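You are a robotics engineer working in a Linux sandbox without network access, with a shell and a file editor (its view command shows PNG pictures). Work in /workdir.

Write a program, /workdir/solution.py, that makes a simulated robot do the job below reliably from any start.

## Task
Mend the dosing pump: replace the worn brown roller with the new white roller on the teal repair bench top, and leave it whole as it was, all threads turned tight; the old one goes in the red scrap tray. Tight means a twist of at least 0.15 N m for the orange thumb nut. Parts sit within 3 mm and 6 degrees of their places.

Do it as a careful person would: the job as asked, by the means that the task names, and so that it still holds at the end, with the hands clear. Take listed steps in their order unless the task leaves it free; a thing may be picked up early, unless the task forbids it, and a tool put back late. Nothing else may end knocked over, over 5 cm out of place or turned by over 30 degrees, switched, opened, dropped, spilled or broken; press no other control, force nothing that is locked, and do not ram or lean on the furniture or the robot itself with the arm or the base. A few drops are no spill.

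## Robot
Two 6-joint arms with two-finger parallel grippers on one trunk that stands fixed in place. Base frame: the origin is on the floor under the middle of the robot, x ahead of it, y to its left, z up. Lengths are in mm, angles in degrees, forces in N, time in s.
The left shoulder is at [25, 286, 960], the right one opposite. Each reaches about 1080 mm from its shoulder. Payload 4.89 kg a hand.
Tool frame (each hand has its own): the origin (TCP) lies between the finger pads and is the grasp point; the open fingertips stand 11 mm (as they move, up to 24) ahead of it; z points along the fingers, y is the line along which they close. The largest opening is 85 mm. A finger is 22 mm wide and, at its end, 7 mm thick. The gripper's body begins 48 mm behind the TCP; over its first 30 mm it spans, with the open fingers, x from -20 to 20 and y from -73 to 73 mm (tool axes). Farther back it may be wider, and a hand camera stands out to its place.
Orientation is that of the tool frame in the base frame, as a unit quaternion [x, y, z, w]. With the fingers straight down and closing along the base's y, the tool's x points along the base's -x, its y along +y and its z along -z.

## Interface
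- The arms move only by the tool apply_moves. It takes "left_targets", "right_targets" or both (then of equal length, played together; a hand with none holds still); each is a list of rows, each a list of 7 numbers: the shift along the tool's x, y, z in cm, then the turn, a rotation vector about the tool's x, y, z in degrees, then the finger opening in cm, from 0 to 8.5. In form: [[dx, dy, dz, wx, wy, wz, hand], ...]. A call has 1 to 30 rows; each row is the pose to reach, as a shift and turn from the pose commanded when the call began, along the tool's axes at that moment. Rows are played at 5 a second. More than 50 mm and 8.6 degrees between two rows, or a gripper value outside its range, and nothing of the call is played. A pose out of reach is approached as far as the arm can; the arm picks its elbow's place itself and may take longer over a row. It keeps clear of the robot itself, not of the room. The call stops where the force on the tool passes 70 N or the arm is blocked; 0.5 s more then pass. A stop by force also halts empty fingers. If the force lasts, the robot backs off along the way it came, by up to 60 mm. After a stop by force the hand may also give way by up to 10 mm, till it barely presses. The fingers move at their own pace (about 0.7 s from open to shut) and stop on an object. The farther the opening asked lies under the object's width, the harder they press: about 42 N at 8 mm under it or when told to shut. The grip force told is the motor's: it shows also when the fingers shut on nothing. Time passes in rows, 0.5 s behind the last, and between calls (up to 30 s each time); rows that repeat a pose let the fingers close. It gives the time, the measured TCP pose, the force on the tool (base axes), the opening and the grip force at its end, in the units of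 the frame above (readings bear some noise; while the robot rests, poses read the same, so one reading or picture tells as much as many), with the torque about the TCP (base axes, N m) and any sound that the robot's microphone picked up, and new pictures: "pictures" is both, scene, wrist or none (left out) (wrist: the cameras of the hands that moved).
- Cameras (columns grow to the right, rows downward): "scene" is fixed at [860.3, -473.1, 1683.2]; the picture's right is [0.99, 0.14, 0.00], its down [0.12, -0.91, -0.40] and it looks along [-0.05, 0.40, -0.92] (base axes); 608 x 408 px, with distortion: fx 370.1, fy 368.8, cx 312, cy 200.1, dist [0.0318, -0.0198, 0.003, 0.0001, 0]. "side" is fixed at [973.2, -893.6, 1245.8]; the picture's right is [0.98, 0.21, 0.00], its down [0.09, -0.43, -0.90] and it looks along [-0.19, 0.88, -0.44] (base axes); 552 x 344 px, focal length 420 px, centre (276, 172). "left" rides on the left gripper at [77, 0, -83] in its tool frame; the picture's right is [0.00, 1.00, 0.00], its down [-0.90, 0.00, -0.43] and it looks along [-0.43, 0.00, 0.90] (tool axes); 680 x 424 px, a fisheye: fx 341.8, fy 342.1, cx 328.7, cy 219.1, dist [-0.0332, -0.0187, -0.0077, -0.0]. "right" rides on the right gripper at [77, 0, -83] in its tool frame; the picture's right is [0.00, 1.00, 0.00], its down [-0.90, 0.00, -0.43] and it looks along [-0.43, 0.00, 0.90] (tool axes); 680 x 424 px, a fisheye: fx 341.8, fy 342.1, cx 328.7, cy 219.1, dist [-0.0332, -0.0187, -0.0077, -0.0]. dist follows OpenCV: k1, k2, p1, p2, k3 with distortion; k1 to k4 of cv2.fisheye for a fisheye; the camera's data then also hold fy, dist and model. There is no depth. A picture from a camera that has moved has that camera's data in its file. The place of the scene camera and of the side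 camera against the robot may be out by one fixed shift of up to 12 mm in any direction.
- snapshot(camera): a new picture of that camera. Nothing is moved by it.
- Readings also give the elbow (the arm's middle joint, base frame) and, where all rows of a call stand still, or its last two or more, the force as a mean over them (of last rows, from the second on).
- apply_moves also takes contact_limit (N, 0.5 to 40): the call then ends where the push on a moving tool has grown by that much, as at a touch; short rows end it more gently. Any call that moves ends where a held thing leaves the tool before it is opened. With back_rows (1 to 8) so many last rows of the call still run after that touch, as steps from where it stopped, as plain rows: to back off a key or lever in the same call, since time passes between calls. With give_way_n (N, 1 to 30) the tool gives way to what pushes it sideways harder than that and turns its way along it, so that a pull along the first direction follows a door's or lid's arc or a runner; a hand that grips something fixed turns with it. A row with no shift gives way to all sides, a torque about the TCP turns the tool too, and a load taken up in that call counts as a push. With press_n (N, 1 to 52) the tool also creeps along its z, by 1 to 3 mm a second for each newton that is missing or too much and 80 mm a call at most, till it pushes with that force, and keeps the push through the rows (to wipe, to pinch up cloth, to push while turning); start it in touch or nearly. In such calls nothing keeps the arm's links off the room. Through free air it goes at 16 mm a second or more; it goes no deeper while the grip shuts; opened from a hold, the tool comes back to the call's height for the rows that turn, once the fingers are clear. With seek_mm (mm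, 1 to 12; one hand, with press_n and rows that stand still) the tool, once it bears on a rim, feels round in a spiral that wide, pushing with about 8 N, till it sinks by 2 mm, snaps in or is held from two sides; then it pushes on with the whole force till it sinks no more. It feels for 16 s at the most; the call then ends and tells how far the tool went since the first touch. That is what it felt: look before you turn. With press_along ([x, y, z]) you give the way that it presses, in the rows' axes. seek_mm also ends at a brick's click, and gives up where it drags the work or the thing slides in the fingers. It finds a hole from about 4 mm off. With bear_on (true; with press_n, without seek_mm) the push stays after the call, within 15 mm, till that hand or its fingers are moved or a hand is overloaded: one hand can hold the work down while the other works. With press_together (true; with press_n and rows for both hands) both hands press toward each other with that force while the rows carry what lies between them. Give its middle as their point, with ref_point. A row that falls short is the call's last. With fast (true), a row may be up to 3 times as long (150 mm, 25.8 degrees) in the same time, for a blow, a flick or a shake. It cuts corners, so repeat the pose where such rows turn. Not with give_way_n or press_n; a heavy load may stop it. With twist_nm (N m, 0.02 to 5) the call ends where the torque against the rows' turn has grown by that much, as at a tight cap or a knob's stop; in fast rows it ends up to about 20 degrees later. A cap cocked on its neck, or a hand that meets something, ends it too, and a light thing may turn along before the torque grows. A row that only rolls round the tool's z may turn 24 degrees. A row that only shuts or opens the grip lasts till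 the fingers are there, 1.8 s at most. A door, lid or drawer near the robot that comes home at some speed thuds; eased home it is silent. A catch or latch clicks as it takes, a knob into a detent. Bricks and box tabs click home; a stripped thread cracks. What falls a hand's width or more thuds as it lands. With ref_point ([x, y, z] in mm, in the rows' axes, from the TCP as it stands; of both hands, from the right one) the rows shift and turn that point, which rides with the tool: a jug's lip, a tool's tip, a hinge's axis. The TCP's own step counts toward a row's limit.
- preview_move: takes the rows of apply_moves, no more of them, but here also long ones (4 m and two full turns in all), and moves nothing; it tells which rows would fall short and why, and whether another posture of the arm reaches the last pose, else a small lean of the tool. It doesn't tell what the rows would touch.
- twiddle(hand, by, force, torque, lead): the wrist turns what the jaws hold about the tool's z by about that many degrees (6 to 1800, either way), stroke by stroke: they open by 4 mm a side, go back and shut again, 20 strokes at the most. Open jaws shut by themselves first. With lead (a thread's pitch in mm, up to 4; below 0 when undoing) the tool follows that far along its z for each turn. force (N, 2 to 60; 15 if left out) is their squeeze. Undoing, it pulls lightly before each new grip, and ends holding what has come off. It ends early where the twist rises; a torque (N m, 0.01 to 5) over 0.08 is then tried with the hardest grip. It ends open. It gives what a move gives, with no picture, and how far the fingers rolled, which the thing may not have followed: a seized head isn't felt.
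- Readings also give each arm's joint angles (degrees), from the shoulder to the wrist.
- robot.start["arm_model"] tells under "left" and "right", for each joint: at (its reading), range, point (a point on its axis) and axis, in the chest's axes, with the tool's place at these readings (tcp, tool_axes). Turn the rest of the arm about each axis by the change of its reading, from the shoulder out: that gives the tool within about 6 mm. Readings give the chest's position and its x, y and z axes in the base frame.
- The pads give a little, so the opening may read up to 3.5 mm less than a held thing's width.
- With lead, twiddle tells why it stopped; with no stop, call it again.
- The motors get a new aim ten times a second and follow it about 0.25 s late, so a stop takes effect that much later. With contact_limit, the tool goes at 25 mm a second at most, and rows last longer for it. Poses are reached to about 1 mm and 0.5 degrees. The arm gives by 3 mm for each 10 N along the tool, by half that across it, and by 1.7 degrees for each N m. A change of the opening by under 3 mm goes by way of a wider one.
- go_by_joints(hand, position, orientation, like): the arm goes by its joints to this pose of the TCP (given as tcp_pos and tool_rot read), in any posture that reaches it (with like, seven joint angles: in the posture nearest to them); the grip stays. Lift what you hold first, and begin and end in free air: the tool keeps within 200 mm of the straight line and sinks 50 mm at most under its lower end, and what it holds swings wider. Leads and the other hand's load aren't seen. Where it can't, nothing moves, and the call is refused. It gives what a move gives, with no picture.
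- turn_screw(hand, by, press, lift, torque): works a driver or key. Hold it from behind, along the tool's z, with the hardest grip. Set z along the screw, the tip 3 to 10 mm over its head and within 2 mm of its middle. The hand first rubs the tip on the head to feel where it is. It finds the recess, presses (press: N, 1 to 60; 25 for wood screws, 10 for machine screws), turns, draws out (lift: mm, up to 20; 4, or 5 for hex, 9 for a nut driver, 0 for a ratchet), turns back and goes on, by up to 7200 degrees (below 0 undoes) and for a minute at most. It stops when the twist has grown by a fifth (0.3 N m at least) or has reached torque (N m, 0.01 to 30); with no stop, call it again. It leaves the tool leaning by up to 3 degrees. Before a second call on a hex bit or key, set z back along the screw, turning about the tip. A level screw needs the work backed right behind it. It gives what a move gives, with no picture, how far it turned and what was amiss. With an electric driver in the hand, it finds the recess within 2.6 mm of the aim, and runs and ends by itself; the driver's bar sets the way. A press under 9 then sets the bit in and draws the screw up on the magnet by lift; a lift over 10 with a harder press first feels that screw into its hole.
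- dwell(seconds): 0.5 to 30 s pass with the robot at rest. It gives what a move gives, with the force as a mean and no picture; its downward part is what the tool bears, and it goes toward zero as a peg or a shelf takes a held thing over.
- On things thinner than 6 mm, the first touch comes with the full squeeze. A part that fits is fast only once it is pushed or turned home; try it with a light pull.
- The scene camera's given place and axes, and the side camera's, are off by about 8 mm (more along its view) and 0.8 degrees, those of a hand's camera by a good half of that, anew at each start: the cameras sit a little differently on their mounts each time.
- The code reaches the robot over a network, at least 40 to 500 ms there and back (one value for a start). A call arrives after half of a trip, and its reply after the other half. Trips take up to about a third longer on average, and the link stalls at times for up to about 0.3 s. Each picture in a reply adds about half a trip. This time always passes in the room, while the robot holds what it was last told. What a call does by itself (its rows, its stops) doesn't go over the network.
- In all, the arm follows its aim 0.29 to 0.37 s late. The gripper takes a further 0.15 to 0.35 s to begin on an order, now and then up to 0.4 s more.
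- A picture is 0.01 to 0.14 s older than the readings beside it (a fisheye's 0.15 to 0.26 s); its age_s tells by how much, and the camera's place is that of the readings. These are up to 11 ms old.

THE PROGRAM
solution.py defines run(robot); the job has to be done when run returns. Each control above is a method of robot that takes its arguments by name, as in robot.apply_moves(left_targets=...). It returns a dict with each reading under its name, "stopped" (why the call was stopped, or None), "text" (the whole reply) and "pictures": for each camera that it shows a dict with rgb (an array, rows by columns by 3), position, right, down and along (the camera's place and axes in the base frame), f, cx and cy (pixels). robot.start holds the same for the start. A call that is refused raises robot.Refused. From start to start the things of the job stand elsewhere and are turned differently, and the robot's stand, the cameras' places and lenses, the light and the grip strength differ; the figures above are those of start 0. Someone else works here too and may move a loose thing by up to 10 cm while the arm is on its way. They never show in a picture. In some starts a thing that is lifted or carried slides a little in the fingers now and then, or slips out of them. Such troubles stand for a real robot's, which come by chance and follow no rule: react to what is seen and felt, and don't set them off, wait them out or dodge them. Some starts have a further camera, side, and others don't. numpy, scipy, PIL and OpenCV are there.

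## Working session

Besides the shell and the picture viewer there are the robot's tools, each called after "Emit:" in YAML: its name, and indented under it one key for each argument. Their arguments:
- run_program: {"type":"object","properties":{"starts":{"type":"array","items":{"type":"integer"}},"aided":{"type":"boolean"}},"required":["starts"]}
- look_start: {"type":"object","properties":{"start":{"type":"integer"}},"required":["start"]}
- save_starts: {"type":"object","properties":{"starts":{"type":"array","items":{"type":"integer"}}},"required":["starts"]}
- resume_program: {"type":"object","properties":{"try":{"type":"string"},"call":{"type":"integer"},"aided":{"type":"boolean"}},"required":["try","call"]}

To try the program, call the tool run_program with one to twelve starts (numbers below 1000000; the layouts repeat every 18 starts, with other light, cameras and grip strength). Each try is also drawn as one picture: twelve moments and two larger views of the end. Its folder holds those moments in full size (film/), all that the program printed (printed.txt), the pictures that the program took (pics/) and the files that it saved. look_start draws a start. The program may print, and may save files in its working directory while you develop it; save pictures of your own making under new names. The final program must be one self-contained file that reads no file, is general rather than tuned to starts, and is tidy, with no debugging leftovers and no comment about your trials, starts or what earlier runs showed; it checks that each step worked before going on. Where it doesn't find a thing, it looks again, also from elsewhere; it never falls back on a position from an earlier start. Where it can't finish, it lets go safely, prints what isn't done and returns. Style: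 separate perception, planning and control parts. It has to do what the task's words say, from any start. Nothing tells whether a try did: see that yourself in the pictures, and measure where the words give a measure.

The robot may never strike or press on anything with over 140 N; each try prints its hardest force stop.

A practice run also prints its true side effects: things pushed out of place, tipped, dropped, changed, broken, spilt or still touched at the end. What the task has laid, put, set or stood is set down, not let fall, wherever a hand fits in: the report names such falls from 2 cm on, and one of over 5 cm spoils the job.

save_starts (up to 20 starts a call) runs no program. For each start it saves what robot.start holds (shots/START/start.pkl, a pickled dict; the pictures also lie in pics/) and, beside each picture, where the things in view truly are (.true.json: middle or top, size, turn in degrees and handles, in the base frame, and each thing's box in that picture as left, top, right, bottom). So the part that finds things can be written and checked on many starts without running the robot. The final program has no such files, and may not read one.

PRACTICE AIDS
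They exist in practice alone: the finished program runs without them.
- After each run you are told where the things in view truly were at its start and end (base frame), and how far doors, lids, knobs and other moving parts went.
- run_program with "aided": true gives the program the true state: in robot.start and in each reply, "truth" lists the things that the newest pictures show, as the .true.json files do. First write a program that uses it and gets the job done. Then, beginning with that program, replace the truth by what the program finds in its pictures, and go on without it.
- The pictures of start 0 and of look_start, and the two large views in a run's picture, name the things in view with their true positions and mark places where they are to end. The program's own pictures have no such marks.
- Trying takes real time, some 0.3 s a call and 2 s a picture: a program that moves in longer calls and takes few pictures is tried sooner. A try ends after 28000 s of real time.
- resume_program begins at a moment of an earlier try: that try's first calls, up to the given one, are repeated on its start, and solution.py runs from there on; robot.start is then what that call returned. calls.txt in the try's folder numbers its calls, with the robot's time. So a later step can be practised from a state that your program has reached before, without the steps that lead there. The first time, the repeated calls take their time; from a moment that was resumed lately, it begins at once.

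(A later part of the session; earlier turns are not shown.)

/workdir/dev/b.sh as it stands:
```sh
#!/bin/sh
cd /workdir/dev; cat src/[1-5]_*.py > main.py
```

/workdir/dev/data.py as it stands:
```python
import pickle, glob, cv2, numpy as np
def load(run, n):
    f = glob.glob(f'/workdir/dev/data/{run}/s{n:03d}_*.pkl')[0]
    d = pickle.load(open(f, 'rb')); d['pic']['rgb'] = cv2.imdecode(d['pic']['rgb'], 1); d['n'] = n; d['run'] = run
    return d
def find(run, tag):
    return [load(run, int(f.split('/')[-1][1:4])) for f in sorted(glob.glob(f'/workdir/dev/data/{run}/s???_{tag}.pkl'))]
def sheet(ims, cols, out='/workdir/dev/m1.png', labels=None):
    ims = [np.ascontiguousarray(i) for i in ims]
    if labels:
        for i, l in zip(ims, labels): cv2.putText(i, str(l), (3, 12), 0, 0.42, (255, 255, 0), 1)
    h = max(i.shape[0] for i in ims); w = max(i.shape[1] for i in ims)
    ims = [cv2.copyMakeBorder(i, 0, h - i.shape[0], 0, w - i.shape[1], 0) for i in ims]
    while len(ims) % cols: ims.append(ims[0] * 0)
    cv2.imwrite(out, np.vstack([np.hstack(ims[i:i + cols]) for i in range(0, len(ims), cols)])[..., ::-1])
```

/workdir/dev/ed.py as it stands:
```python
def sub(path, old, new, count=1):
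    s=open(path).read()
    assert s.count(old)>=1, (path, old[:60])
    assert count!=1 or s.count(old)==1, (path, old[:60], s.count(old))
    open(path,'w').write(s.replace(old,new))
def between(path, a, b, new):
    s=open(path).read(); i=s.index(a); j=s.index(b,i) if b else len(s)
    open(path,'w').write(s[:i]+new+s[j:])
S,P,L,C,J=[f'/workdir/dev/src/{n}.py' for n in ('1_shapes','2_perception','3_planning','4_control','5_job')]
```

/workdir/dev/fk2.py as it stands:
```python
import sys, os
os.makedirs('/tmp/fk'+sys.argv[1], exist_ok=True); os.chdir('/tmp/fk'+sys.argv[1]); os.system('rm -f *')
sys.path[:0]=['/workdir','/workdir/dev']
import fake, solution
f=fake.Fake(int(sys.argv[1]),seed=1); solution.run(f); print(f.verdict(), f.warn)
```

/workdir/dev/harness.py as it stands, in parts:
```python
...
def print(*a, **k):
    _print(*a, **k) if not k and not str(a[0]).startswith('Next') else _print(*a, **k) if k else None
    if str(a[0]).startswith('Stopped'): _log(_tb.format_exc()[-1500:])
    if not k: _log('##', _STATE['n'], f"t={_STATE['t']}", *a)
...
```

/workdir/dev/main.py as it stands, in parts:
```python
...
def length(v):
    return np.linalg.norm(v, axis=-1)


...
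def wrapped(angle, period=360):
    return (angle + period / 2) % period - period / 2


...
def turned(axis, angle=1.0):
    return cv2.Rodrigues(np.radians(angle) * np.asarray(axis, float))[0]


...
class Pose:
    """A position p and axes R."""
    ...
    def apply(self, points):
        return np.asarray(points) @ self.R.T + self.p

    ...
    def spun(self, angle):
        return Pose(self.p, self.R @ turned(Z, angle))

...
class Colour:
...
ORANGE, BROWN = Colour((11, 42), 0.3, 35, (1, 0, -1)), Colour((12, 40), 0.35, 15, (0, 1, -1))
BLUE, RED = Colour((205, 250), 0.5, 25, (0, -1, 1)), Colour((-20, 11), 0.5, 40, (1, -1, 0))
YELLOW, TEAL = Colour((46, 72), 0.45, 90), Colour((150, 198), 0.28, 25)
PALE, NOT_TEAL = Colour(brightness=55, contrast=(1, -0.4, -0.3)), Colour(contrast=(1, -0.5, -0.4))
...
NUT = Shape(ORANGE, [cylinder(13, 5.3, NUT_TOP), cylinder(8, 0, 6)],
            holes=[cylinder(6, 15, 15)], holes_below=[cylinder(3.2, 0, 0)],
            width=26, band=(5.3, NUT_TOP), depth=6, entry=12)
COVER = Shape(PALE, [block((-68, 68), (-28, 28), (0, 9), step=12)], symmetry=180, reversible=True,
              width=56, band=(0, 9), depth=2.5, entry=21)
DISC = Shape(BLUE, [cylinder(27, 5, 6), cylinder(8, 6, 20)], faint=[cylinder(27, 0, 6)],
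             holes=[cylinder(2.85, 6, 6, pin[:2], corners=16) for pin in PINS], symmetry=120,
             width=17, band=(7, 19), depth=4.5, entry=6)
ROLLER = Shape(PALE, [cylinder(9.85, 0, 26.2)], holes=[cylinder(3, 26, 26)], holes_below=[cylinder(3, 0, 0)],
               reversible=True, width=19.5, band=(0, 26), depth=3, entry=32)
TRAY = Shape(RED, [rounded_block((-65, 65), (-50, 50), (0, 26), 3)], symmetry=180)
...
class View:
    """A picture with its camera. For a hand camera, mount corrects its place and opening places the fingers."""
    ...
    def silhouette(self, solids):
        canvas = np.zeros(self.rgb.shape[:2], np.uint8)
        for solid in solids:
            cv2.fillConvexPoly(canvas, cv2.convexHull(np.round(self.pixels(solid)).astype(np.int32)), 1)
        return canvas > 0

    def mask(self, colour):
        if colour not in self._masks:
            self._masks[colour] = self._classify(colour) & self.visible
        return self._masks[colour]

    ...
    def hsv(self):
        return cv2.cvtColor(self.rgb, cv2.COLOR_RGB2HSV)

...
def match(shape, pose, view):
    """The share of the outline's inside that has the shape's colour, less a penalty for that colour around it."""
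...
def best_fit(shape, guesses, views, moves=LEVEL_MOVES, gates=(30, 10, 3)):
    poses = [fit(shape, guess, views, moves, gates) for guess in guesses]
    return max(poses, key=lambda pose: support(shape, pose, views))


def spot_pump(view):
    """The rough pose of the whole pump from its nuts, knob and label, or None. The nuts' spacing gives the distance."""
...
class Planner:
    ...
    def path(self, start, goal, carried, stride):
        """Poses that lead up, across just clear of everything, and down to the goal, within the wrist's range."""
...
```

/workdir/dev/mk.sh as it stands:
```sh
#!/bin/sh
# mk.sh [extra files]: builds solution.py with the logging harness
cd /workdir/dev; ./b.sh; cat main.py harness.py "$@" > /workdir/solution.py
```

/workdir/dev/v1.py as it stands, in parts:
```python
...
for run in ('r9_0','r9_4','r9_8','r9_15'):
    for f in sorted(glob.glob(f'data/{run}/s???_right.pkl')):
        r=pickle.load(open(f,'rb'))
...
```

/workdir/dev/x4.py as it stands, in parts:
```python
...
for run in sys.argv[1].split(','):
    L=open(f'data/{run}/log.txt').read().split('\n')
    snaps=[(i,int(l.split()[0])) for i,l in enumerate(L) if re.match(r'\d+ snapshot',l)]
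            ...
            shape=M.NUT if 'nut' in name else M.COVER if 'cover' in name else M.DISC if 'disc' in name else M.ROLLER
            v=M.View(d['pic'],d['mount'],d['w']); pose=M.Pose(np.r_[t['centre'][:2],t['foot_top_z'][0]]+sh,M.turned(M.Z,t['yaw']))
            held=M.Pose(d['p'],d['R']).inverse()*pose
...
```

View /workdir/dev/m1.png

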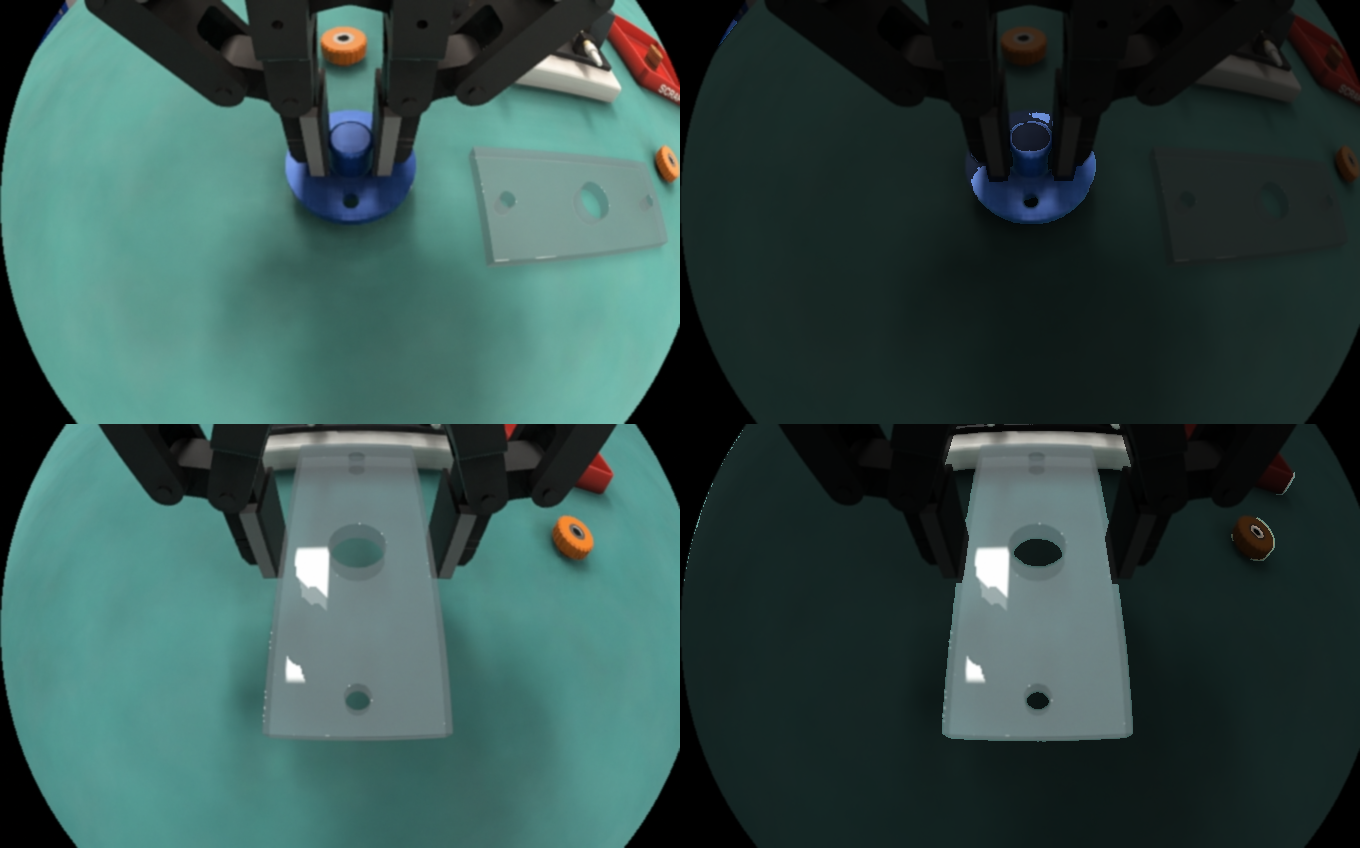

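```bash
cd /workdir/dev; cat > x6.py <<'E'
import sys,re,os
from data import *
from main import *
import main
SAT=(0.25,0.3,0.35,0.4,0.45,0.5)
tot=[]
for run in sorted(os.listdir('data')):
    fs=sorted(glob.glob(f'data/{run}/s???_right.pkl'))
    if not os.path.exists(f'data/{run}/log.txt') or run[:2]!='r1': continue
    rows=[]
    for f in fs:
        d=pickle.load(open(f,'rb'))
        if not d['truth'] or d['pump'] is None or not np.any(d['mount']): continue
        t=next((t for t in d['truth'] if 'disc' in t['name']),None)
        cov=next((c for c in d['truth'] if 'cover' in c['name']),None)
        if not t or t['tilt']>2 or np.linalg.norm((t['centre']-d['p'])[:2])>25 or (cov and np.linalg.norm(np.subtract(cov['centre'],t['centre'])[:2])<50): continue
        d=load(run,int(f.split('/')[-1][1:4])); v=View(d['pic'],d['mount'],d['w'])
        pose=Pose([*t['centre'][:2],t['foot_top_z'][0]],turned(Z,t['yaw'])); r=[]
        for s in SAT:
            sh=replace(DISC,colour=replace(BLUE,saturation=s))
            p=best_fit(sh,[pose.spun(k) for k in (0,15,-15)],[v],gates=(8,3))
            r.append((match(sh,p,v),length(p.p-pose.p),abs(wrapped(p.yaw-pose.yaw,120))))
        rows.append(r)
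    rows=np.array(rows); tot.append(rows)
    print(run,len(rows),'minmatch',rows[:,:,0].min(0).round(2),'maxerr',rows[:,:,1].max(0).round(1),'yaw',rows[:,:,2].max(0).round(1),flush=True)
print(np.vstack(tot).mean(0).round(2).T)
E
timeout 570 python x6.py
```

```text
r11_22 8 minmatch [0.97 0.97 0.97 0.97 0.97 0.95] maxerr [2.  1.9 2.1 1.8 1.8 1.8] yaw [0.4 1.9 0.4 0.4 3.9 6.7]
r11_23 11 minmatch [0.97 0.98 0.98 0.98 0.91 0.8 ] maxerr [2. 2. 2. 2. 2. 2.] yaw [0.8 0.5 0.5 0.9 1.2 1.2]
r11_24 16 minmatch [0.95 0.95 0.95 0.95 0.92 0.78] maxerr [2.1 2.5 2.1 2.1 2.1 2.1] yaw [ 8.1  8.1  8.1  8.1 11.1 22.3]
r11_25 13 minmatch [0.96 0.96 0.96 0.96 0.96 0.95] maxerr [1.3 1.3 1.3 1.3 1.3 1.3] yaw [8.7 8.7 8.7 8.7 3.4 3.4]
r12_26 15 minmatch [0.96 0.96 0.96 0.96 0.96 0.96] maxerr [1.7 1.7 1.7 1.7 1.7 1.7] yaw [8.7 8.7 8.7 8.5 8.8 6.4]
r12_27 8 minmatch [0.99 0.99 0.99 0.99 0.98 0.98] maxerr [2.2 2.3 2.2 2.2 2.2 2.4] yaw [0.9 1.  1.9 1.4 0.8 0.7]
r12_28 4 minmatch [0.99 1.   1.   0.99 0.99 0.86] maxerr [1.3 1.3 1.3 1.3 1.3 1.3] yaw [0.3 0.3 0.3 0.3 0.3 0.7]
r12_29 12 minmatch [0.95 0.95 0.95 0.95 0.95 0.95] maxerr [1. 1. 1. 1. 1. 1.] yaw [1.1 1.1 1.2 1.  1.  0.8]
r13_30 13 minmatch [0.97 0.97 0.97 0.97 0.97 0.97] maxerr [1.7 1.7 1.7 1.7 1.7 1.6] yaw [1.2 1.2 1.4 1.2 1.2 1.2]
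r13_31 16 minmatch [0.98 0.98 0.98 0.98 0.98 0.98] maxerr [2.  1.9 1.8 1.9 1.9 1.9] yaw [0.6 0.6 0.6 0.6 0.6 0.6]
r13_32 19 minmatch [0.98 0.97 0.97 0.98 0.98 0.97] maxerr [1.6 1.8 1.7 1.7 1.9 1.6] yaw [0.6 5.9 5.9 0.7 0.9 6.2]
r13_33 3 minmatch [0.99 1.   1.   1.   1.   0.99] maxerr [1.2 1.2 1.2 1.2 1.1 1.2] yaw [0.3 0.3 0.3 0.3 0.3 0.3]
r14_34 8 minmatch [0.9  0.94 0.97 0.99 0.99 0.99] maxerr [1.3 1.3 1.2 1.3 1.2 1.2] yaw [0.8 0.8 0.8 0.8 0.8 0.8]
r14_35 8 minmatch [0.98 0.98 0.98 0.98 0.96 0.88] maxerr [1.2 1.2 1.3 1.  1.2 1.3] yaw [1.8 1.9 0.9 0.8 7.1 7.6]
r14_36 8 minmatch [0.98 0.98 0.98 0.98 0.98 0.96] maxerr [1.5 1.7 1.6 1.5 1.5 1.7] yaw [0.7 0.3 0.8 0.7 1.  0.6]
r14_37 8 minmatch [0.96 0.96 0.96 0.95 0.86 0.73] maxerr [1.5 1.5 1.5 1.5 1.5 1.3] yaw [7.  7.  7.  7.  7.  7.3]
r14_38 8 minmatch [0.99 0.99 0.98 0.98 0.98 0.98] maxerr [1.4 1.4 1.4 1.4 1.4 1.4] yaw [6.6 6.6 6.6 1.2 6.6 1.1]
r14_39 8 minmatch [0.98 0.98 0.98 0.98 0.98 0.96] maxerr [1.5 1.4 1.5 1.4 1.5 1.3] yaw [2.2 1.  2.  0.5 1.9 6.9]
r14_40 8 minmatch [0.98 0.98 0.93 0.83 0.71 0.57] maxerr [0.9 0.9 0.9 1.  0.9 1. ] yaw [0.4 0.5 0.5 0.8 0.6 0.8]
r14_41 8 minmatch [0.98 0.98 0.98 0.98 0.95 0.81] maxerr [1.4 1.4 1.4 1.4 1.4 1.4] yaw [0.8 0.8 0.8 0.8 0.8 0.4]
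[[0.99 0.99 0.99 0.99 0.98 0.96]
 [1.05 1.04 1.04 1.04 1.03 1.02]
 [0.54 0.59 0.58 0.5  0.57 0.77]]
```

```bash
cd /workdir/dev; python - <<'E'
from ed import *
sub(S,"Colour((205, 250), 0.5, 25, (0, -1, 1))","Colour((205, 250), 0.33, 25, (0, -1, 1))")
E
./b.sh; cat > x7.py <<'E'
import sys,re,os
from data import *
from main import *
# margins of each colour: percentiles of hue, saturation and brightness well inside the true outlines
NAMES={'orange thumb nut':NUT,'worn brown roller':ROLLER,'red scrap tray':TRAY,'white roller':ROLLER,'clear pump cover':COVER}
for run in sorted(os.listdir('data')):
    if run[:2]!='r1': continue
    acc={}; teal=[]
    for f in sorted(glob.glob(f'data/{run}/s???_right.pkl'))[::2]:
        d=pickle.load(open(f,'rb'))
        if not d['truth'] or d['pump'] is None or not np.any(d['mount']): continue
        d=load(run,int(f.split('/')[-1][1:4])); v=View(d['pic'],d['mount'],d['w'])
        teal.append(np.percentile(v.hsv[v.mask(TEAL)],(5,50,95),axis=0))
        for t in d['truth']:
            if t['name'] not in NAMES or t['tilt']>2 or np.linalg.norm((t['centre']-d['p'])[:2])>45: continue
            if t['name']!='orange thumb nut' and t['name']!='worn brown roller' and t['foot_top_z'][0]>745: continue
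            if t['name']=='worn brown roller' and 772<t['foot_top_z'][0]<775: continue
            sh=NAMES[t['name']]; pose=Pose([*t['centre'][:2],t['foot_top_z'][0]],turned(Z,t['yaw']))
            m=ndimage.binary_erosion(v.silhouette([pose.apply(s) for s in sh.solids]),iterations=4)&v.visible
            if m.sum()>200: acc.setdefault(t['name'][:6],[]).append(np.percentile(np.c_[wrapped(v.hsv[m][:,0]-100)+100,v.hsv[m][:,1:]],(20,80),axis=0))
    teal=np.array(teal)
    s=f'{run} teal h{teal[:,0,0].min():.0f}-{teal[:,2,0].max():.0f} s{teal[:,0,1].min():.2f}/{np.median(teal[:,1,1]):.2f} |'
    for k,a in sorted(acc.items()):
        a=np.array(a); s+=f' {k}: h{a[:,0,0].min():.0f}-{a[:,1,0].max():.0f} s{a[:,0,1].min():.2f}-{a[:,1,1].max():.2f} v{a[:,0,2].min():.0f} |'
    print(s,flush=True)
E
timeout 570 python x7.py
```

```text
r11_22 teal h178-181 s0.38/0.42 | clear : h186-204 s0.14-0.26 v127 | orange: h17-51 s0.12-0.83 v71 | red sc: h2-3 s0.69-0.78 v117 | white : h5-172 s0.01-0.08 v102 | worn b: h21-26 s0.53-0.66 v43 |
r11_23 teal h181-184 s0.42/0.46 | clear : h189-201 s0.20-0.30 v134 | orange: h21-27 s0.19-0.79 v81 | red sc: h1-2 s0.66-0.77 v97 | white : h181-201 s0.02-0.13 v104 | worn b: h26-29 s0.47-0.56 v47 |
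r11_24 teal h163-168 s0.34/0.42 | clear : h133-164 s0.06-0.23 v121 | orange: h20-30 s0.18-0.85 v106 | red sc: h4-5 s0.74-0.82 v129 | white : h48-79 s0.07-0.14 v93 | worn b: h20-30 s0.60-0.67 v77 |
r11_25 teal h178-181 s0.40/0.44 | clear : h187-205 s0.14-0.28 v112 | orange: h16-25 s0.19-0.80 v96 | red sc: h2-3 s0.68-0.80 v95 | white : h83-176 s0.00-0.14 v53 | worn b: h13-28 s0.55-0.71 v48 |
r12_26 teal h172-176 s0.37/0.42 | clear : h185-193 s0.09-0.18 v114 | orange: h19-26 s0.19-0.84 v67 | red sc: h3-4 s0.68-0.80 v100 | white : h33-155 s0.04-0.07 v101 | worn b: h24-27 s0.55-0.64 v50 |
r12_27 teal h179-182 s0.41/0.46 | clear : h188-205 s0.16-0.30 v122 | orange: h21-27 s0.12-0.81 v81 | red sc: h1-3 s0.67-0.77 v97 | white : h155-179 s0.03-0.13 v56 | worn b: h19-29 s0.52-0.62 v49 |
r12_28 teal h170-174 s0.32/0.38 | clear : h174-177 s0.16-0.20 v112 | orange: h16-24 s0.24-0.83 v148 | white : h23-59 s0.07-0.10 v128 |
r12_29 teal h179-182 s0.39/0.44 | clear : h189-210 s0.13-0.29 v106 | orange: h13-215 s0.12-0.79 v93 | red sc: h1-3 s0.69-0.79 v101 | white : h17-190 s0.00-0.12 v63 | worn b: h13-27 s0.55-0.71 v51 |
r13_30 teal h177-180 s0.42/0.46 | clear : h184-198 s0.17-0.31 v129 | orange: h20-28 s0.14-0.80 v92 | red sc: h2-3 s0.65-0.78 v111 | white : h158-177 s0.05-0.15 v92 | worn b: h19-31 s0.52-0.61 v63 |
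r13_31 teal h178-181 s0.41/0.45 | clear : h187-204 s0.15-0.29 v120 | orange: h19-27 s0.13-0.84 v58 | red sc: h2-3 s0.67-0.80 v99 | white : h169-184 s0.02-0.11 v80 |
r13_32 teal h175-179 s0.35/0.43 | clear : h184-202 s0.11-0.26 v120 | orange: h19-26 s0.16-0.80 v88 | red sc: h2-3 s0.70-0.78 v121 | white : h58-182 s0.00-0.06 v135 | worn b: h15-28 s0.56-0.70 v57 |
r13_33 teal h174-177 s0.39/0.43 | clear : h180-183 s0.21-0.24 v130 | orange: h22-25 s0.17-0.79 v188 | white : h54-135 s0.02-0.06 v146 |
r14_34 teal h185-188 s0.42/0.47 | clear : h195-197 s0.30-0.32 v169 | orange: h16-25 s0.08-0.76 v119 | red sc: h-0-1 s0.66-0.77 v124 | white : h154-215 s0.00-0.15 v102 | worn b: h15-27 s0.48-0.58 v76 |
r14_35 teal h172-176 s0.35/0.39 | clear : h178-180 s0.17-0.20 v153 | orange: h18-26 s0.21-0.82 v111 | red sc: h3-3 s0.69-0.79 v160 | white : h22-98 s0.04-0.09 v106 | worn b: h17-27 s0.57-0.65 v81 |
r14_36 teal h169-173 s0.39/0.44 | clear : h172-177 s0.13-0.27 v109 | orange: h21-32 s0.18-0.85 v74 | red sc: h4-4 s0.68-0.79 v120 | white : h66-121 s0.05-0.09 v112 | worn b: h27-30 s0.54-0.62 v54 |
r14_37 teal h170-174 s0.37/0.42 | clear : h174-177 s0.21-0.25 v150 | orange: h20-28 s0.16-0.81 v90 | red sc: h3-4 s0.69-0.81 v124 | white : h44-148 s0.00-0.11 v82 | worn b: h17-29 s0.56-0.67 v77 |
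r14_38 teal h175-178 s0.37/0.43 | clear : h182-184 s0.24-0.26 v127 | orange: h19-26 s0.17-0.84 v78 | red sc: h2-3 s0.67-0.78 v130 | white : h76-157 s0.01-0.11 v78 | worn b: h16-29 s0.55-0.68 v64 |
r14_39 teal h171-175 s0.36/0.43 | clear : h175-189 s0.08-0.24 v117 | orange: h20-40 s0.19-0.87 v78 | red sc: h3-4 s0.73-0.81 v104 | white : h46-141 s0.04-0.09 v77 | worn b: h17-29 s0.58-0.70 v50 |
r14_40 teal h166-170 s0.33/0.38 | clear : h164-167 s0.15-0.18 v129 | orange: h20-27 s0.28-0.87 v81 | red sc: h4-4 s0.71-0.83 v120 | white : h33-74 s0.03-0.13 v92 | worn b: h14-27 s0.62-0.77 v63 |
r14_41 teal h170-173 s0.37/0.41 | clear : h173-176 s0.19-0.23 v153 | orange: h20-29 s0.14-0.82 v113 | red sc: h3-4 s0.69-0.80 v140 | white : h52-127 s0.00-0.09 v99 | worn b: h17-29 s0.57-0.68 v74 |
```

Emit:
save_starts:
  starts: [1000,1001,1002,1003,1004,1005,1006,1007,1008,1009,1010,1011,1012,1013,1014,1015,1016,1017,1018,1019]

```text
shots/1000: start.pkl, pics/000_scene.true.json, pics/000_right.true.json, pics/000_left.true.json, pics/000_side.true.json
shots/1001: start.pkl, pics/000_scene.true.json, pics/000_right.true.json, pics/000_left.true.json, pics/000_side.true.json
shots/1002: start.pkl, pics/000_scene.true.json, pics/000_right.true.json, pics/000_left.true.json, pics/000_side.true.json
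shots/1003: start.pkl, pics/000_scene.true.json, pics/000_right.true.json, pics/000_left.true.json, pics/000_side.true.json
shots/1004: start.pkl, pics/000_scene.true.json, pics/000_right.true.json, pics/000_left.true.json, pics/000_side.true.json
shots/1005: start.pkl, pics/000_scene.true.json, pics/000_right.true.json, pics/000_left.true.json, pics/000_side.true.json
shots/1006: start.pkl, pics/000_scene.true.json, pics/000_right.true.json, pics/000_left.true.json, pics/000_side.true.json
shots/1007: start.pkl, pics/000_scene.true.json, pics/000_right.true.json, pics/000_left.true.json, pics/000_side.true.json
shots/1008: start.pkl, pics/000_scene.true.json, pics/000_right.true.json, pics/000_left.true.json, pics/000_side.true.json
shots/1009: start.pkl, pics/000_scene.true.json, pics/000_right.true.json, pics/000_left.true.json, pics/000_side.true.json
shots/1010: start.pkl, pics/000_scene.true.json, pics/000_right.true.json, pics/000_left.true.json, pics/000_side.true.json
shots/1011: start.pkl, pics/000_scene.true.json, pics/000_right.true.json, pics/000_left.true.json, pics/000_side.true.json
shots/1012: start.pkl, pics/000_scene.true.json, pics/000_right.true.json, pics/000_left.true.json, pics/000_side.true.json
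shots/1013: start.pkl, pics/000_scene.true.json, pics/000_right.true.json, pics/000_left.true.json, pics/000_side.true.json
shots/1014: start.pkl, pics/000_scene.true.json, pics/000_right.true.json, pics/000_left.true.json, pics/000_side.true.json
shots/1015: start.pkl, pics/000_scene.true.json, pics/000_right.true.json, pics/000_left.true.json, pics/000_side.true.json
shots/1016: start.pkl, pics/000_scene.true.json, pics/000_right.true.json, pics/000_left.true.json, pics/000_side.true.json
shots/1017: start.pkl, pics/000_scene.true.json, pics/000_right.true.json, pics/000_left.true.json, pics/000_side.true.json
shots/1018: start.pkl, pics/000_scene.true.json, pics/000_right.true.json, pics/000_left.true.json, pics/000_side.true.json
shots/1019: start.pkl, pics/000_scene.true.json, pics/000_right.true.json, pics/000_left.true.json, pics/000_side.true.json
```

Emit:
save_starts:
  starts: [1020,1021,1022,1023,1024,1025,1026,1027,1028,1029,1030,1031,1032,1033,1034,1035,1036,1037,1038,1039]

```text
shots/1020: start.pkl, pics/000_scene.true.json, pics/000_right.true.json, pics/000_left.true.json, pics/000_side.true.json
shots/1021: start.pkl, pics/000_scene.true.json, pics/000_right.true.json, pics/000_left.true.json, pics/000_side.true.json
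shots/1022: start.pkl, pics/000_scene.true.json, pics/000_right.true.json, pics/000_left.true.json, pics/000_side.true.json
shots/1023: start.pkl, pics/000_scene.true.json, pics/000_right.true.json, pics/000_left.true.json, pics/000_side.true.json
shots/1024: start.pkl, pics/000_scene.true.json, pics/000_right.true.json, pics/000_left.true.json, pics/000_side.true.json
shots/1025: start.pkl, pics/000_scene.true.json, pics/000_right.true.json, pics/000_left.true.json, pics/000_side.true.json
shots/1026: start.pkl, pics/000_scene.true.json, pics/000_right.true.json, pics/000_left.true.json, pics/000_side.true.json
shots/1027: start.pkl, pics/000_scene.true.json, pics/000_right.true.json, pics/000_left.true.json, pics/000_side.true.json
shots/1028: start.pkl, pics/000_scene.true.json, pics/000_right.true.json, pics/000_left.true.json, pics/000_side.true.json
shots/1029: start.pkl, pics/000_scene.true.json, pics/000_right.true.json, pics/000_left.true.json, pics/000_side.true.json
shots/1030: start.pkl, pics/000_scene.true.json, pics/000_right.true.json, pics/000_left.true.json, pics/000_side.true.json
shots/1031: start.pkl, pics/000_scene.true.json, pics/000_right.true.json, pics/000_left.true.json, pics/000_side.true.json
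shots/1032: start.pkl, pics/000_scene.true.json, pics/000_right.true.json, pics/000_left.true.json, pics/000_side.true.json
shots/1033: start.pkl, pics/000_scene.true.json, pics/000_right.true.json, pics/000_left.true.json, pics/000_side.true.json
shots/1034: start.pkl, pics/000_scene.true.json, pics/000_right.true.json, pics/000_left.true.json, pics/000_side.true.json
shots/1035: start.pkl, pics/000_scene.true.json, pics/000_right.true.json, pics/000_left.true.json, pics/000_side.true.json
shots/1036: start.pkl, pics/000_scene.true.json, pics/000_right.true.json, pics/000_left.true.json, pics/000_side.true.json
shots/1037: start.pkl, pics/000_scene.true.json, pics/000_right.true.json, pics/000_left.true.json, pics/000_side.true.json
shots/1038: start.pkl, pics/000_scene.true.json, pics/000_right.true.json, pics/000_left.true.json, pics/000_side.true.json
shots/1039: start.pkl, pics/000_scene.true.json, pics/000_right.true.json, pics/000_left.true.json, pics/000_side.true.json
```

Emit:
save_starts:
  starts: [1040,1041,1042,1043,1044,1045,1046,1047,1048,1049,1050,1051,1052,1053,1054,1055,1056,1057,1058,1059]

```text
shots/1040: start.pkl, pics/000_scene.true.json, pics/000_right.true.json, pics/000_left.true.json, pics/000_side.true.json
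shots/1041: start.pkl, pics/000_scene.true.json, pics/000_right.true.json, pics/000_left.true.json, pics/000_side.true.json
shots/1042: start.pkl, pics/000_scene.true.json, pics/000_right.true.json, pics/000_left.true.json, pics/000_side.true.json
shots/1043: start.pkl, pics/000_scene.true.json, pics/000_right.true.json, pics/000_left.true.json, pics/000_side.true.json
shots/1044: start.pkl, pics/000_scene.true.json, pics/000_right.true.json, pics/000_left.true.json, pics/000_side.true.json
shots/1045: start.pkl, pics/000_scene.true.json, pics/000_right.true.json, pics/000_left.true.json, pics/000_side.true.json
shots/1046: start.pkl, pics/000_scene.true.json, pics/000_right.true.json, pics/000_left.true.json, pics/000_side.true.json
shots/1047: start.pkl, pics/000_scene.true.json, pics/000_right.true.json, pics/000_left.true.json, pics/000_side.true.json
shots/1048: start.pkl, pics/000_scene.true.json, pics/000_right.true.json, pics/000_left.true.json, pics/000_side.true.json
shots/1049: start.pkl, pics/000_scene.true.json, pics/000_right.true.json, pics/000_left.true.json, pics/000_side.true.json
shots/1050: start.pkl, pics/000_scene.true.json, pics/000_right.true.json, pics/000_left.true.json, pics/000_side.true.json
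shots/1051: start.pkl, pics/000_scene.true.json, pics/000_right.true.json, pics/000_left.true.json, pics/000_side.true.json
shots/1052: start.pkl, pics/000_scene.true.json, pics/000_right.true.json, pics/000_left.true.json, pics/000_side.true.json
shots/1053: start.pkl, pics/000_scene.true.json, pics/000_right.true.json, pics/000_left.true.json, pics/000_side.true.json
shots/1054: start.pkl, pics/000_scene.true.json, pics/000_right.true.json, pics/000_left.true.json, pics/000_side.true.json
shots/1055: start.pkl, pics/000_scene.true.json, pics/000_right.true.json, pics/000_left.true.json, pics/000_side.true.json
shots/1056: start.pkl, pics/000_scene.true.json, pics/000_right.true.json, pics/000_left.true.json, pics/000_side.true.json
shots/1057: start.pkl, pics/000_scene.true.json, pics/000_right.true.json, pics/000_left.true.json, pics/000_side.true.json
shots/1058: start.pkl, pics/000_scene.true.json, pics/000_right.true.json, pics/000_left.true.json, pics/000_side.true.json
shots/1059: start.pkl, pics/000_scene.true.json, pics/000_right.true.json, pics/000_left.true.json, pics/000_side.true.json
```

```bash
cd /workdir/dev; cat > x8.py <<'E'
import json,glob,pickle,os
from main import *
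H=[]
for s in range(1000,1060):
    st=pickle.load(open(f'../shots/{s}/start.pkl','rb'))
    T=json.load(open(f'../shots/{s}/pics/000_scene.true.json')); T=T['things'] if isinstance(T,dict) else T
    disc=next(t for t in T if 'disc' in t['name']); true=np.r_[disc['centre'][:2],740]
    out=f'{s}'
    for cam in ('scene','side'):
        v=View(st['pictures'][cam]); p=spot_pump(v)
        out+=f' {cam} '+('None' if p is None else f'{length(p.p-true):.0f}/{wrapped(p.yaw+45):.0f}')
    for cam in ('right','left'):
        v=View(st['pictures'][cam],opening=85); h,sa,b=cv2.split(v.hsv)
        m=(h>130)&(h<215)&(sa>0.2)&(b>40)&v.visible
        m=ndimage.binary_erosion(m,iterations=4)
        if m.sum()>3000:
            H.append([*np.percentile(h[m],(3,97)),*np.percentile(sa[m],(3,50))]); out+=f' {cam} {np.round(H[-1],2).tolist()}'
    if 'None' in out or s%10==0: print(out)
H=np.array(H); print(len(H),H.min(0),H.max(0)); print(np.sort(H[:,0])[:6].round(),np.sort(H[:,1])[-6:].round(),np.sort(H[:,2])[:6].round(2))
E
python x8.py
```

```text
1000 scene 13/-0 side 5/0 right [159.08, 162.57, 0.34, 0.37] left [161.94, 165.17, 0.33, 0.37]
1010 scene 20/1 side 9/0 right [168.98, 171.96, 0.39, 0.42] left [164.92, 168.1, 0.34, 0.38]
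1020 scene 19/0 side 10/0 right [171.35, 173.87, 0.37, 0.39] left [175.71, 178.18, 0.4, 0.43]
1030 scene 17/-0 side 15/0 right [175.96, 178.01, 0.42, 0.45] left [177.76, 180.0, 0.42, 0.44]
1040 scene 12/-0 side 13/-0 right [171.31, 173.34, 0.39, 0.42] left [165.41, 168.1, 0.35, 0.38]
1050 scene 14/1 side 14/1 right [168.51, 171.01, 0.4, 0.42] left [168.71, 171.18, 0.39, 0.42]
120 [159.08182587 162.57392059   0.29870741   0.32554273] [183.82938385 186.32030334   0.4592652    0.48561959]
[159. 160. 162. 163. 164. 164.] [185. 185. 185. 186. 186. 186.] [0.3  0.33 0.33 0.34 0.34 0.35]
```

```bash
cd /workdir/dev; cat > x9.py <<'E'
import json,glob,pickle,os
from main import *
H=[]
for s in range(1000,1060):
    st=pickle.load(open(f'../shots/{s}/start.pkl','rb'))
    for cam in ('right','left'):
        v=View(st['pictures'][cam],opening=85); h,sa,b=cv2.split(v.hsv)
        m=ndimage.binary_erosion((h>130)&(h<215)&(sa>0.2)&(b>40)&v.visible,iterations=4)
        raw=st['pictures'][cam]['rgb'].astype(np.float32); noise=(raw-cv2.GaussianBlur(raw,(0,0),2))[m].std()
        g=raw.mean(2); sharp=np.percentile(np.abs(cv2.Laplacian(cv2.GaussianBlur(g,(0,0),0.7),-1)),99.5)
        H.append((s,cam,np.median(h[m]),np.percentile(sa[m],3),np.median(sa[m]),np.median(b[m]),noise,sharp))
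for k,name in ((2,'hue'),(3,'sat3'),(4,'sat'),(5,'val'),(6,'noise'),(7,'sharp')):
    R=sorted((r for r in H if r[1]=='right'),key=lambda r:r[k]); A=sorted(r[k] for r in H)
    print(name,[(r[0],round(float(r[k]),2)) for r in R[:3]+R[-3:]],'all',round(float(A[0]),2),round(float(A[-1]),2))
E
python x9.py
```

```text
hue [(1000, 160.94), (1029, 162.09), (1051, 165.25), (1016, 183.81), (1042, 184.16), (1039, 184.64)] all 160.94 185.09
sat3 [(1029, 0.3), (1031, 0.33), (1000, 0.34), (1042, 0.45), (1016, 0.45), (1039, 0.46)] all 0.3 0.46
sat [(1029, 0.33), (1031, 0.36), (1000, 0.37), (1042, 0.47), (1016, 0.47), (1039, 0.48)] all 0.33 0.49
val [(1039, 140.72), (1024, 142.58), (1036, 143.52), (1048, 193.19), (1013, 200.71), (1029, 207.17)] all 122.69 210.62
noise [(1036, 0.97), (1007, 1.02), (1045, 1.03), (1015, 1.77), (1013, 1.9), (1016, 2.04)] all 0.83 2.04
sharp [(1050, 17.54), (1032, 19.28), (1012, 19.78), (1044, 47.55), (1002, 51.87), (1027, 53.84)] all 17.54 53.84
```

```bash
cd /workdir/dev; python - <<'E'
from ed import *
sub(S,"Colour((150, 198), 0.28, 25)","Colour((146, 200), 0.22, 25)")
E
./mk.sh; python x8.py | head -12; (timeout 400 python fk2.py 3 2>&1 | tail -4) & timeout 400 python x4.py r14_34,r14_35,r14_39,r14_40,r13_30,r12_27 ; wait
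```

```text
1000 scene 13/-0 side 5/0 right [159.08, 162.57, 0.34, 0.37] left [161.94, 165.17, 0.33, 0.37]
1010 scene 20/1 side 9/0 right [168.98, 171.96, 0.39, 0.42] left [164.92, 168.1, 0.34, 0.38]
1020 scene 20/0 side 10/0 right [171.35, 173.87, 0.37, 0.39] left [175.71, 178.18, 0.4, 0.43]
1030 scene 17/-0 side 15/0 right [175.96, 178.01, 0.42, 0.45] left [177.76, 180.0, 0.42, 0.44]
1040 scene 12/-0 side 13/-0 right [171.31, 173.34, 0.39, 0.42] left [165.41, 168.1, 0.35, 0.38]
1050 scene 15/1 side 14/1 right [168.51, 171.01, 0.4, 0.42] left [168.71, 171.18, 0.39, 0.42]
120 [159.08182587 162.57392059   0.29870741   0.32554273] [183.82938385 186.32030334   0.4592652    0.48561959]
[159. 160. 162. 163. 164. 164.] [185. 185. 185. 186. 186. 186.] [0.3  0.33 0.33 0.34 0.34 0.35]
r14_39 230 blue rotor disc 783 {'O': (2.7, 0.5, 0.97), 'N': (2.7, 0.6, 0.98)}
r14_39 258 clear pump cover 858 {'O': (3.8, 3.1, 0.84), 'N': (3.8, 3.0, 0.83)}
r14_39 268 clear pump cover 859 {'O': (4.0, 2.2, 0.87), 'N': (3.7, 3.2, 0.9)}
r14_39 296 clear pump cover 786 {'O': (1.9, 4.3, 0.96), 'N': (1.9, 4.3, 0.95)}
r14_40 207 blue rotor disc 783 {'O': (5.9, 8.0, 0.81), 'N': (1.9, 0.5, 0.98)}
blue rotor disc 8 {'O': ([2.14, 1.36, 0.94], [5.9, 8.0]), 'N': ([1.48, 0.61, 0.99], [2.7, 1.1])}
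clear pump cover 8 {'O': ([2.15, 1.35, 0.9], [4.0, 4.3]), 'N': ([2.14, 1.54, 0.91], [3.8, 4.3])}
orange thumb nut 20 {'O': ([1.27, 0.42, 1.0], [2.5, 1.1]), 'N': ([1.27, 0.42, 1.0], [2.5, 1.1])}
white roller 5 {'O': ([0.92, 1.0, 0.96], [1.4, 1.7]), 'N': ([0.92, 0.98, 0.96], [1.4, 1.7])}
cal [1.0, 2.61, 1.04, -0.35, 0.28, 0.12] [885.94, -151.03, 740.11] -45.0 0.18
The pump is mended.
calls 349 pics 47 sim 568.2 wall 60 cpu 60
(True, [1, 1, 1, 1, 1, 1]) {}
```

Emit:
run_program:
  starts: [1029,1031,1000,1039,1013,1016,1050,1027]
  aided: true

```text
start 1029: the program ran to its end; ended at 739 s after 373 calls; force stops 0; side effects: none; picture: runs/018_start1029/film.png
truly, at the start (base frame, mm): white roller middle [661.0, -53.0, 753.0], turned 33.0 degrees; white roller middle [881.0, -132.0, 786.0], turned -45.0 degrees; blue rotor disc middle [886.0, -151.0, 809.0], turned -45.0 degrees; clear pump cover middle [886.0, -151.0, 810.0], turned -45.0 degrees; orange thumb nut middle [846.0, -111.0, 822.0], turned -45.0 degrees; orange thumb nut middle [926.0, -190.0, 822.0], turned -45.0 degrees; worn brown roller middle [873.0, -164.0, 786.0], turned -45.0 degrees; scrap top [997.0, -241.0, 744.0], turned 43.0 degrees
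truly, at the end (base frame, mm): white roller middle [872.0, -164.0, 786.0], turned 38.0 degrees; white roller middle [881.0, -132.0, 786.0], turned -46.0 degrees; blue rotor disc middle [885.0, -151.0, 809.0], turned -46.0 degrees; clear pump cover middle [886.0, -152.0, 810.0], turned -45.0 degrees; orange thumb nut middle [846.0, -111.0, 822.0], turned 123.0 degrees; orange thumb nut middle [924.0, -191.0, 822.0], turned 95.0 degrees; worn brown roller middle [994.0, -244.0, 757.0], turned 70.0 degrees; scrap top [997.0, -241.0, 744.0], turned 43.0 degrees; dosing pump middle [902.0, -135.0, 783.0], turned -46.0 degrees; red scrap tray middle [997.0, -241.0, 753.0], turned 43.0 degrees
cal [3.33, -0.66, -9.41, -0.18, -0.23, 0.0] [886.54, -151.15, 740.04] -45.04 0.31
Trying again: the rotor disc was not where it had been.
The pump is mended.
calls 373 pics 52 sim 738.9 wall 1615 cpu 73

start 1031: the program ran to its end; ended at 753 s after 360 calls; force stops 0; side effects: none; picture: runs/018_start1031/film.png
truly, at the start (base frame, mm): white roller middle [680.0, 11.0, 753.0], turned -110.0 degrees; blue rotor disc middle [886.0, -151.0, 809.0], turned -45.0 degrees; clear pump cover middle [886.0, -151.0, 810.0], turned -45.0 degrees; orange thumb nut middle [846.0, -111.0, 822.0], turned -45.0 degrees; orange thumb nut middle [926.0, -190.0, 822.0], turned -45.0 degrees; worn brown roller middle [873.0, -164.0, 786.0], turned -45.0 degrees; scrap top [1056.0, -278.0, 744.0], turned -45.0 degrees
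truly, at the end (base frame, mm): white roller middle [872.0, -165.0, 786.0], turned -113.0 degrees; blue rotor disc middle [886.0, -150.0, 809.0], turned -45.0 degrees; clear pump cover middle [887.0, -151.0, 810.0], turned -45.0 degrees; orange thumb nut middle [846.0, -111.0, 822.0], turned 120.0 degrees; orange thumb nut middle [925.0, -191.0, 822.0], turned 107.0 degrees; worn brown roller middle [1045.0, -283.0, 757.0], turned 68.0 degrees; scrap top [1056.0, -278.0, 744.0], turned -45.0 degrees; dosing pump middle [902.0, -134.0, 783.0], turned -45.0 degrees
cal [-0.3, 7.42, -3.03, -0.33, 0.42, 0.45] [886.39, -150.75, 739.83] -45.12 0.33
The pump is mended.
calls 360 pics 47 sim 753.0 wall 1653 cpu 57

start 1000: the program ran to its end; ended at 691 s after 354 calls; force stops 0; side effects: none; picture: runs/018_start1000/film.png
truly, at the start (base frame, mm): white roller middle [723.0, -8.0, 753.0], turned 94.0 degrees; white roller middle [904.0, -156.0, 786.0], turned -45.0 degrees; white roller middle [881.0, -132.0, 786.0], turned -45.0 degrees; blue rotor disc middle [886.0, -151.0, 809.0], turned -45.0 degrees; clear pump cover middle [886.0, -151.0, 810.0], turned -45.0 degrees; orange thumb nut middle [846.0, -111.0, 822.0], turned -45.0 degrees; orange thumb nut middle [926.0, -190.0, 822.0], turned -45.0 degrees; worn brown roller middle [873.0, -164.0, 786.0], turned -45.0 degrees; scrap top [1056.0, -278.0, 744.0], turned -45.0 degrees
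truly, at the end (base frame, mm): white roller middle [873.0, -164.0, 786.0], turned 90.0 degrees; white roller middle [904.0, -156.0, 786.0], turned -45.0 degrees; blue rotor disc middle [886.0, -150.0, 809.0], turned -45.0 degrees; clear pump cover middle [885.0, -150.0, 810.0], turned -45.0 degrees; orange thumb nut middle [846.0, -111.0, 822.0], turned 105.0 degrees; orange thumb nut middle [925.0, -190.0, 822.0], turned 108.0 degrees; worn brown roller middle [1051.0, -274.0, 757.0], turned -82.0 degrees; scrap top [1056.0, -278.0, 744.0], turned -45.0 degrees; dosing pump middle [902.0, -134.0, 783.0], turned -45.0 degrees
cal [1.79, 0.35, -7.33, -0.28, 0.24, -0.27] [885.49, -150.73, 739.57] -44.95 0.32
The pump is mended.
calls 354 pics 47 sim 691.1 wall 1488 cpu 54

start 1039: the program ran to its end; ended at 734 s after 359 calls; force stops 0; side effects: none; picture: runs/018_start1039/film.png
truly, at the start (base frame, mm): white roller middle [744.0, -100.0, 753.0], turned 100.0 degrees; blue rotor disc middle [886.0, -151.0, 809.0], turned -45.0 degrees; clear pump cover middle [886.0, -151.0, 810.0], turned -45.0 degrees; orange thumb nut middle [846.0, -111.0, 822.0], turned -45.0 degrees; orange thumb nut middle [926.0, -190.0, 822.0], turned -45.0 degrees; worn brown roller middle [873.0, -164.0, 786.0], turned -45.0 degrees; scrap top [1056.0, -278.0, 744.0], turned -45.0 degrees
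truly, at the end (base frame, mm): white roller middle [873.0, -164.0, 786.0], turned 103.0 degrees; blue rotor disc middle [887.0, -150.0, 809.0], turned -45.0 degrees; clear pump cover middle [885.0, -151.0, 810.0], turned -45.0 degrees; orange thumb nut middle [846.0, -111.0, 822.0], turned 103.0 degrees; orange thumb nut middle [926.0, -190.0, 822.0], turned 109.0 degrees; worn brown roller middle [1045.0, -282.0, 757.0], turned 68.0 degrees; scrap top [1056.0, -278.0, 744.0], turned -45.0 degrees; dosing pump middle [903.0, -134.0, 783.0], turned -45.0 degrees
cal [4.91, 0.86, -0.93, 0.43, -0.16, -0.11] [886.52, -150.21, 739.78] -45.08 0.25
The pump is mended.
calls 359 pics 47 sim 734.2 wall 1616 cpu 56

start 1013: the program ran to its end; ended at 728 s after 352 calls; force stops 0; side effects: none; picture: runs/018_start1013/film.png
truly, at the start (base frame, mm): white roller middle [680.0, 11.0, 753.0], turned -110.0 degrees; white roller middle [881.0, -132.0, 786.0], turned -45.0 degrees; blue rotor disc middle [886.0, -151.0, 809.0], turned -45.0 degrees; clear pump cover middle [886.0, -151.0, 810.0], turned -45.0 degrees; orange thumb nut middle [846.0, -111.0, 822.0], turned -45.0 degrees; orange thumb nut middle [926.0, -190.0, 822.0], turned -45.0 degrees; worn brown roller middle [873.0, -164.0, 786.0], turned -45.0 degrees; scrap top [1056.0, -278.0, 744.0], turned -45.0 degrees
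truly, at the end (base frame, mm): white roller middle [873.0, -164.0, 786.0], turned -107.0 degrees; white roller middle [881.0, -133.0, 786.0], turned -45.0 degrees; blue rotor disc middle [886.0, -150.0, 809.0], turned -45.0 degrees; clear pump cover middle [886.0, -151.0, 810.0], turned -45.0 degrees; orange thumb nut middle [846.0, -112.0, 822.0], turned 114.0 degrees; orange thumb nut middle [926.0, -190.0, 822.0], turned 110.0 degrees; worn brown roller middle [1044.0, -283.0, 757.0], turned 69.0 degrees; scrap top [1056.0, -278.0, 744.0], turned -45.0 degrees; dosing pump middle [902.0, -134.0, 783.0], turned -45.0 degrees
cal [-1.55, 4.37, -0.56, 0.45, -0.32, 0.07] [886.44, -150.71, 740.05] -45.1 0.29
The pump is mended.
calls 352 pics 47 sim 728.3 wall 1552 cpu 56

start 1016: the program ran to its end; ended at 749 s after 377 calls; force stops 0; side effects: none; picture: runs/018_start1016/film.png
truly, at the start (base frame, mm): white roller middle [738.0, -116.0, 753.0], turned -123.0 degrees; blue rotor disc middle [886.0, -151.0, 809.0], turned -45.0 degrees; clear pump cover middle [886.0, -151.0, 810.0], turned -45.0 degrees; orange thumb nut middle [846.0, -111.0, 822.0], turned -45.0 degrees; orange thumb nut middle [926.0, -190.0, 822.0], turned -45.0 degrees; worn brown roller middle [873.0, -164.0, 786.0], turned -45.0 degrees; scrap top [1056.0, -278.0, 744.0], turned -45.0 degrees
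truly, at the end (base frame, mm): white roller middle [872.0, -164.0, 786.0], turned -118.0 degrees; white roller middle [881.0, -132.0, 786.0], turned -45.0 degrees; blue rotor disc middle [886.0, -150.0, 809.0], turned -45.0 degrees; clear pump cover middle [887.0, -151.0, 810.0], turned -45.0 degrees; orange thumb nut middle [846.0, -111.0, 822.0], turned 94.0 degrees; orange thumb nut middle [925.0, -191.0, 822.0], turned 110.0 degrees; worn brown roller middle [1044.0, -282.0, 757.0], turned 69.0 degrees; scrap top [1056.0, -278.0, 744.0], turned -45.0 degrees; dosing pump middle [902.0, -134.0, 783.0], turned -45.0 degrees
cal [-6.71, -2.91, 1.66, -0.49, 0.27, -0.15] [886.11, -150.83, 739.68] -44.88 0.26
Trying again: the cover slipped out of the fingers.
The pump is mended.
calls 377 pics 48 sim 749.1 wall 1665 cpu 56

start 1050: the program ran to its end; ended at 911 s after 385 calls; force stops 0; side effects: none; picture: runs/018_start1050/film.png
truly, at the start (base frame, mm): white roller middle [781.0, -89.0, 753.0], turned -8.0 degrees; white roller middle [904.0, -156.0, 786.0], turned -45.0 degrees; white roller middle [881.0, -132.0, 786.0], turned -45.0 degrees; blue rotor disc middle [886.0, -151.0, 809.0], turned -45.0 degrees; clear pump cover middle [886.0, -151.0, 810.0], turned -45.0 degrees; orange thumb nut middle [846.0, -111.0, 822.0], turned -45.0 degrees; orange thumb nut middle [926.0, -190.0, 822.0], turned -45.0 degrees; worn brown roller middle [873.0, -164.0, 786.0], turned -45.0 degrees; scrap top [1056.0, -278.0, 744.0], turned -45.0 degrees
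truly, at the end (base frame, mm): white roller middle [872.0, -165.0, 786.0], turned 26.0 degrees; white roller middle [903.0, -156.0, 786.0], turned -45.0 degrees; white roller middle [880.0, -133.0, 786.0], turned -45.0 degrees; blue rotor disc middle [885.0, -151.0, 809.0], turned -45.0 degrees; clear pump cover middle [885.0, -151.0, 810.0], turned -45.0 degrees; orange thumb nut middle [845.0, -112.0, 822.0], turned 105.0 degrees; orange thumb nut middle [925.0, -191.0, 822.0], turned 107.0 degrees; worn brown roller middle [1047.0, -282.0, 757.0], turned 68.0 degrees; scrap top [1056.0, -278.0, 744.0], turned -45.0 degrees; dosing pump middle [901.0, -135.0, 783.0], turned -45.0 degrees
cal [-5.0, -1.6, 6.31, -0.09, 0.55, -0.31] [886.08, -150.37, 739.94] -44.9 0.31
Trying again: the rotor disc was not where it had been.
The pump is mended.
calls 385 pics 52 sim 910.9 wall 1955 cpu 74

start 1027: the program ran to its end; ended at 736 s after 355 calls; force stops 0; side effects: none; picture: runs/018_start1027/film.png
truly, at the start (base frame, mm): white roller middle [841.0, 35.0, 753.0], turned 56.0 degrees; blue rotor disc middle [886.0, -151.0, 809.0], turned -45.0 degrees; clear pump cover middle [886.0, -151.0, 810.0], turned -45.0 degrees; orange thumb nut middle [846.0, -111.0, 822.0], turned -45.0 degrees; orange thumb nut middle [926.0, -190.0, 822.0], turned -45.0 degrees; worn brown roller middle [873.0, -164.0, 786.0], turned -45.0 degrees; scrap top [1056.0, -278.0, 744.0], turned -45.0 degrees
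truly, at the end (base frame, mm): white roller middle [873.0, -164.0, 786.0], turned 56.0 degrees; white roller middle [881.0, -133.0, 786.0], turned -45.0 degrees; blue rotor disc middle [885.0, -151.0, 809.0], turned -45.0 degrees; clear pump cover middle [886.0, -151.0, 810.0], turned -45.0 degrees; orange thumb nut middle [846.0, -111.0, 822.0], turned 106.0 degrees; orange thumb nut middle [925.0, -191.0, 822.0], turned 114.0 degrees; worn brown roller middle [1045.0, -283.0, 757.0], turned 74.0 degrees; scrap top [1056.0, -278.0, 744.0], turned -45.0 degrees; dosing pump middle [902.0, -134.0, 783.0], turned -45.0 degrees
cal [-2.56, 0.36, -2.97, -0.45, 0.27, -0.09] [885.78, -151.25, 739.49] -45.02 0.3
Trying again: the right thumb nut slipped out of the fingers.
The pump is mended.
calls 355 pics 48 sim 735.9 wall 1621 cpu 59
```

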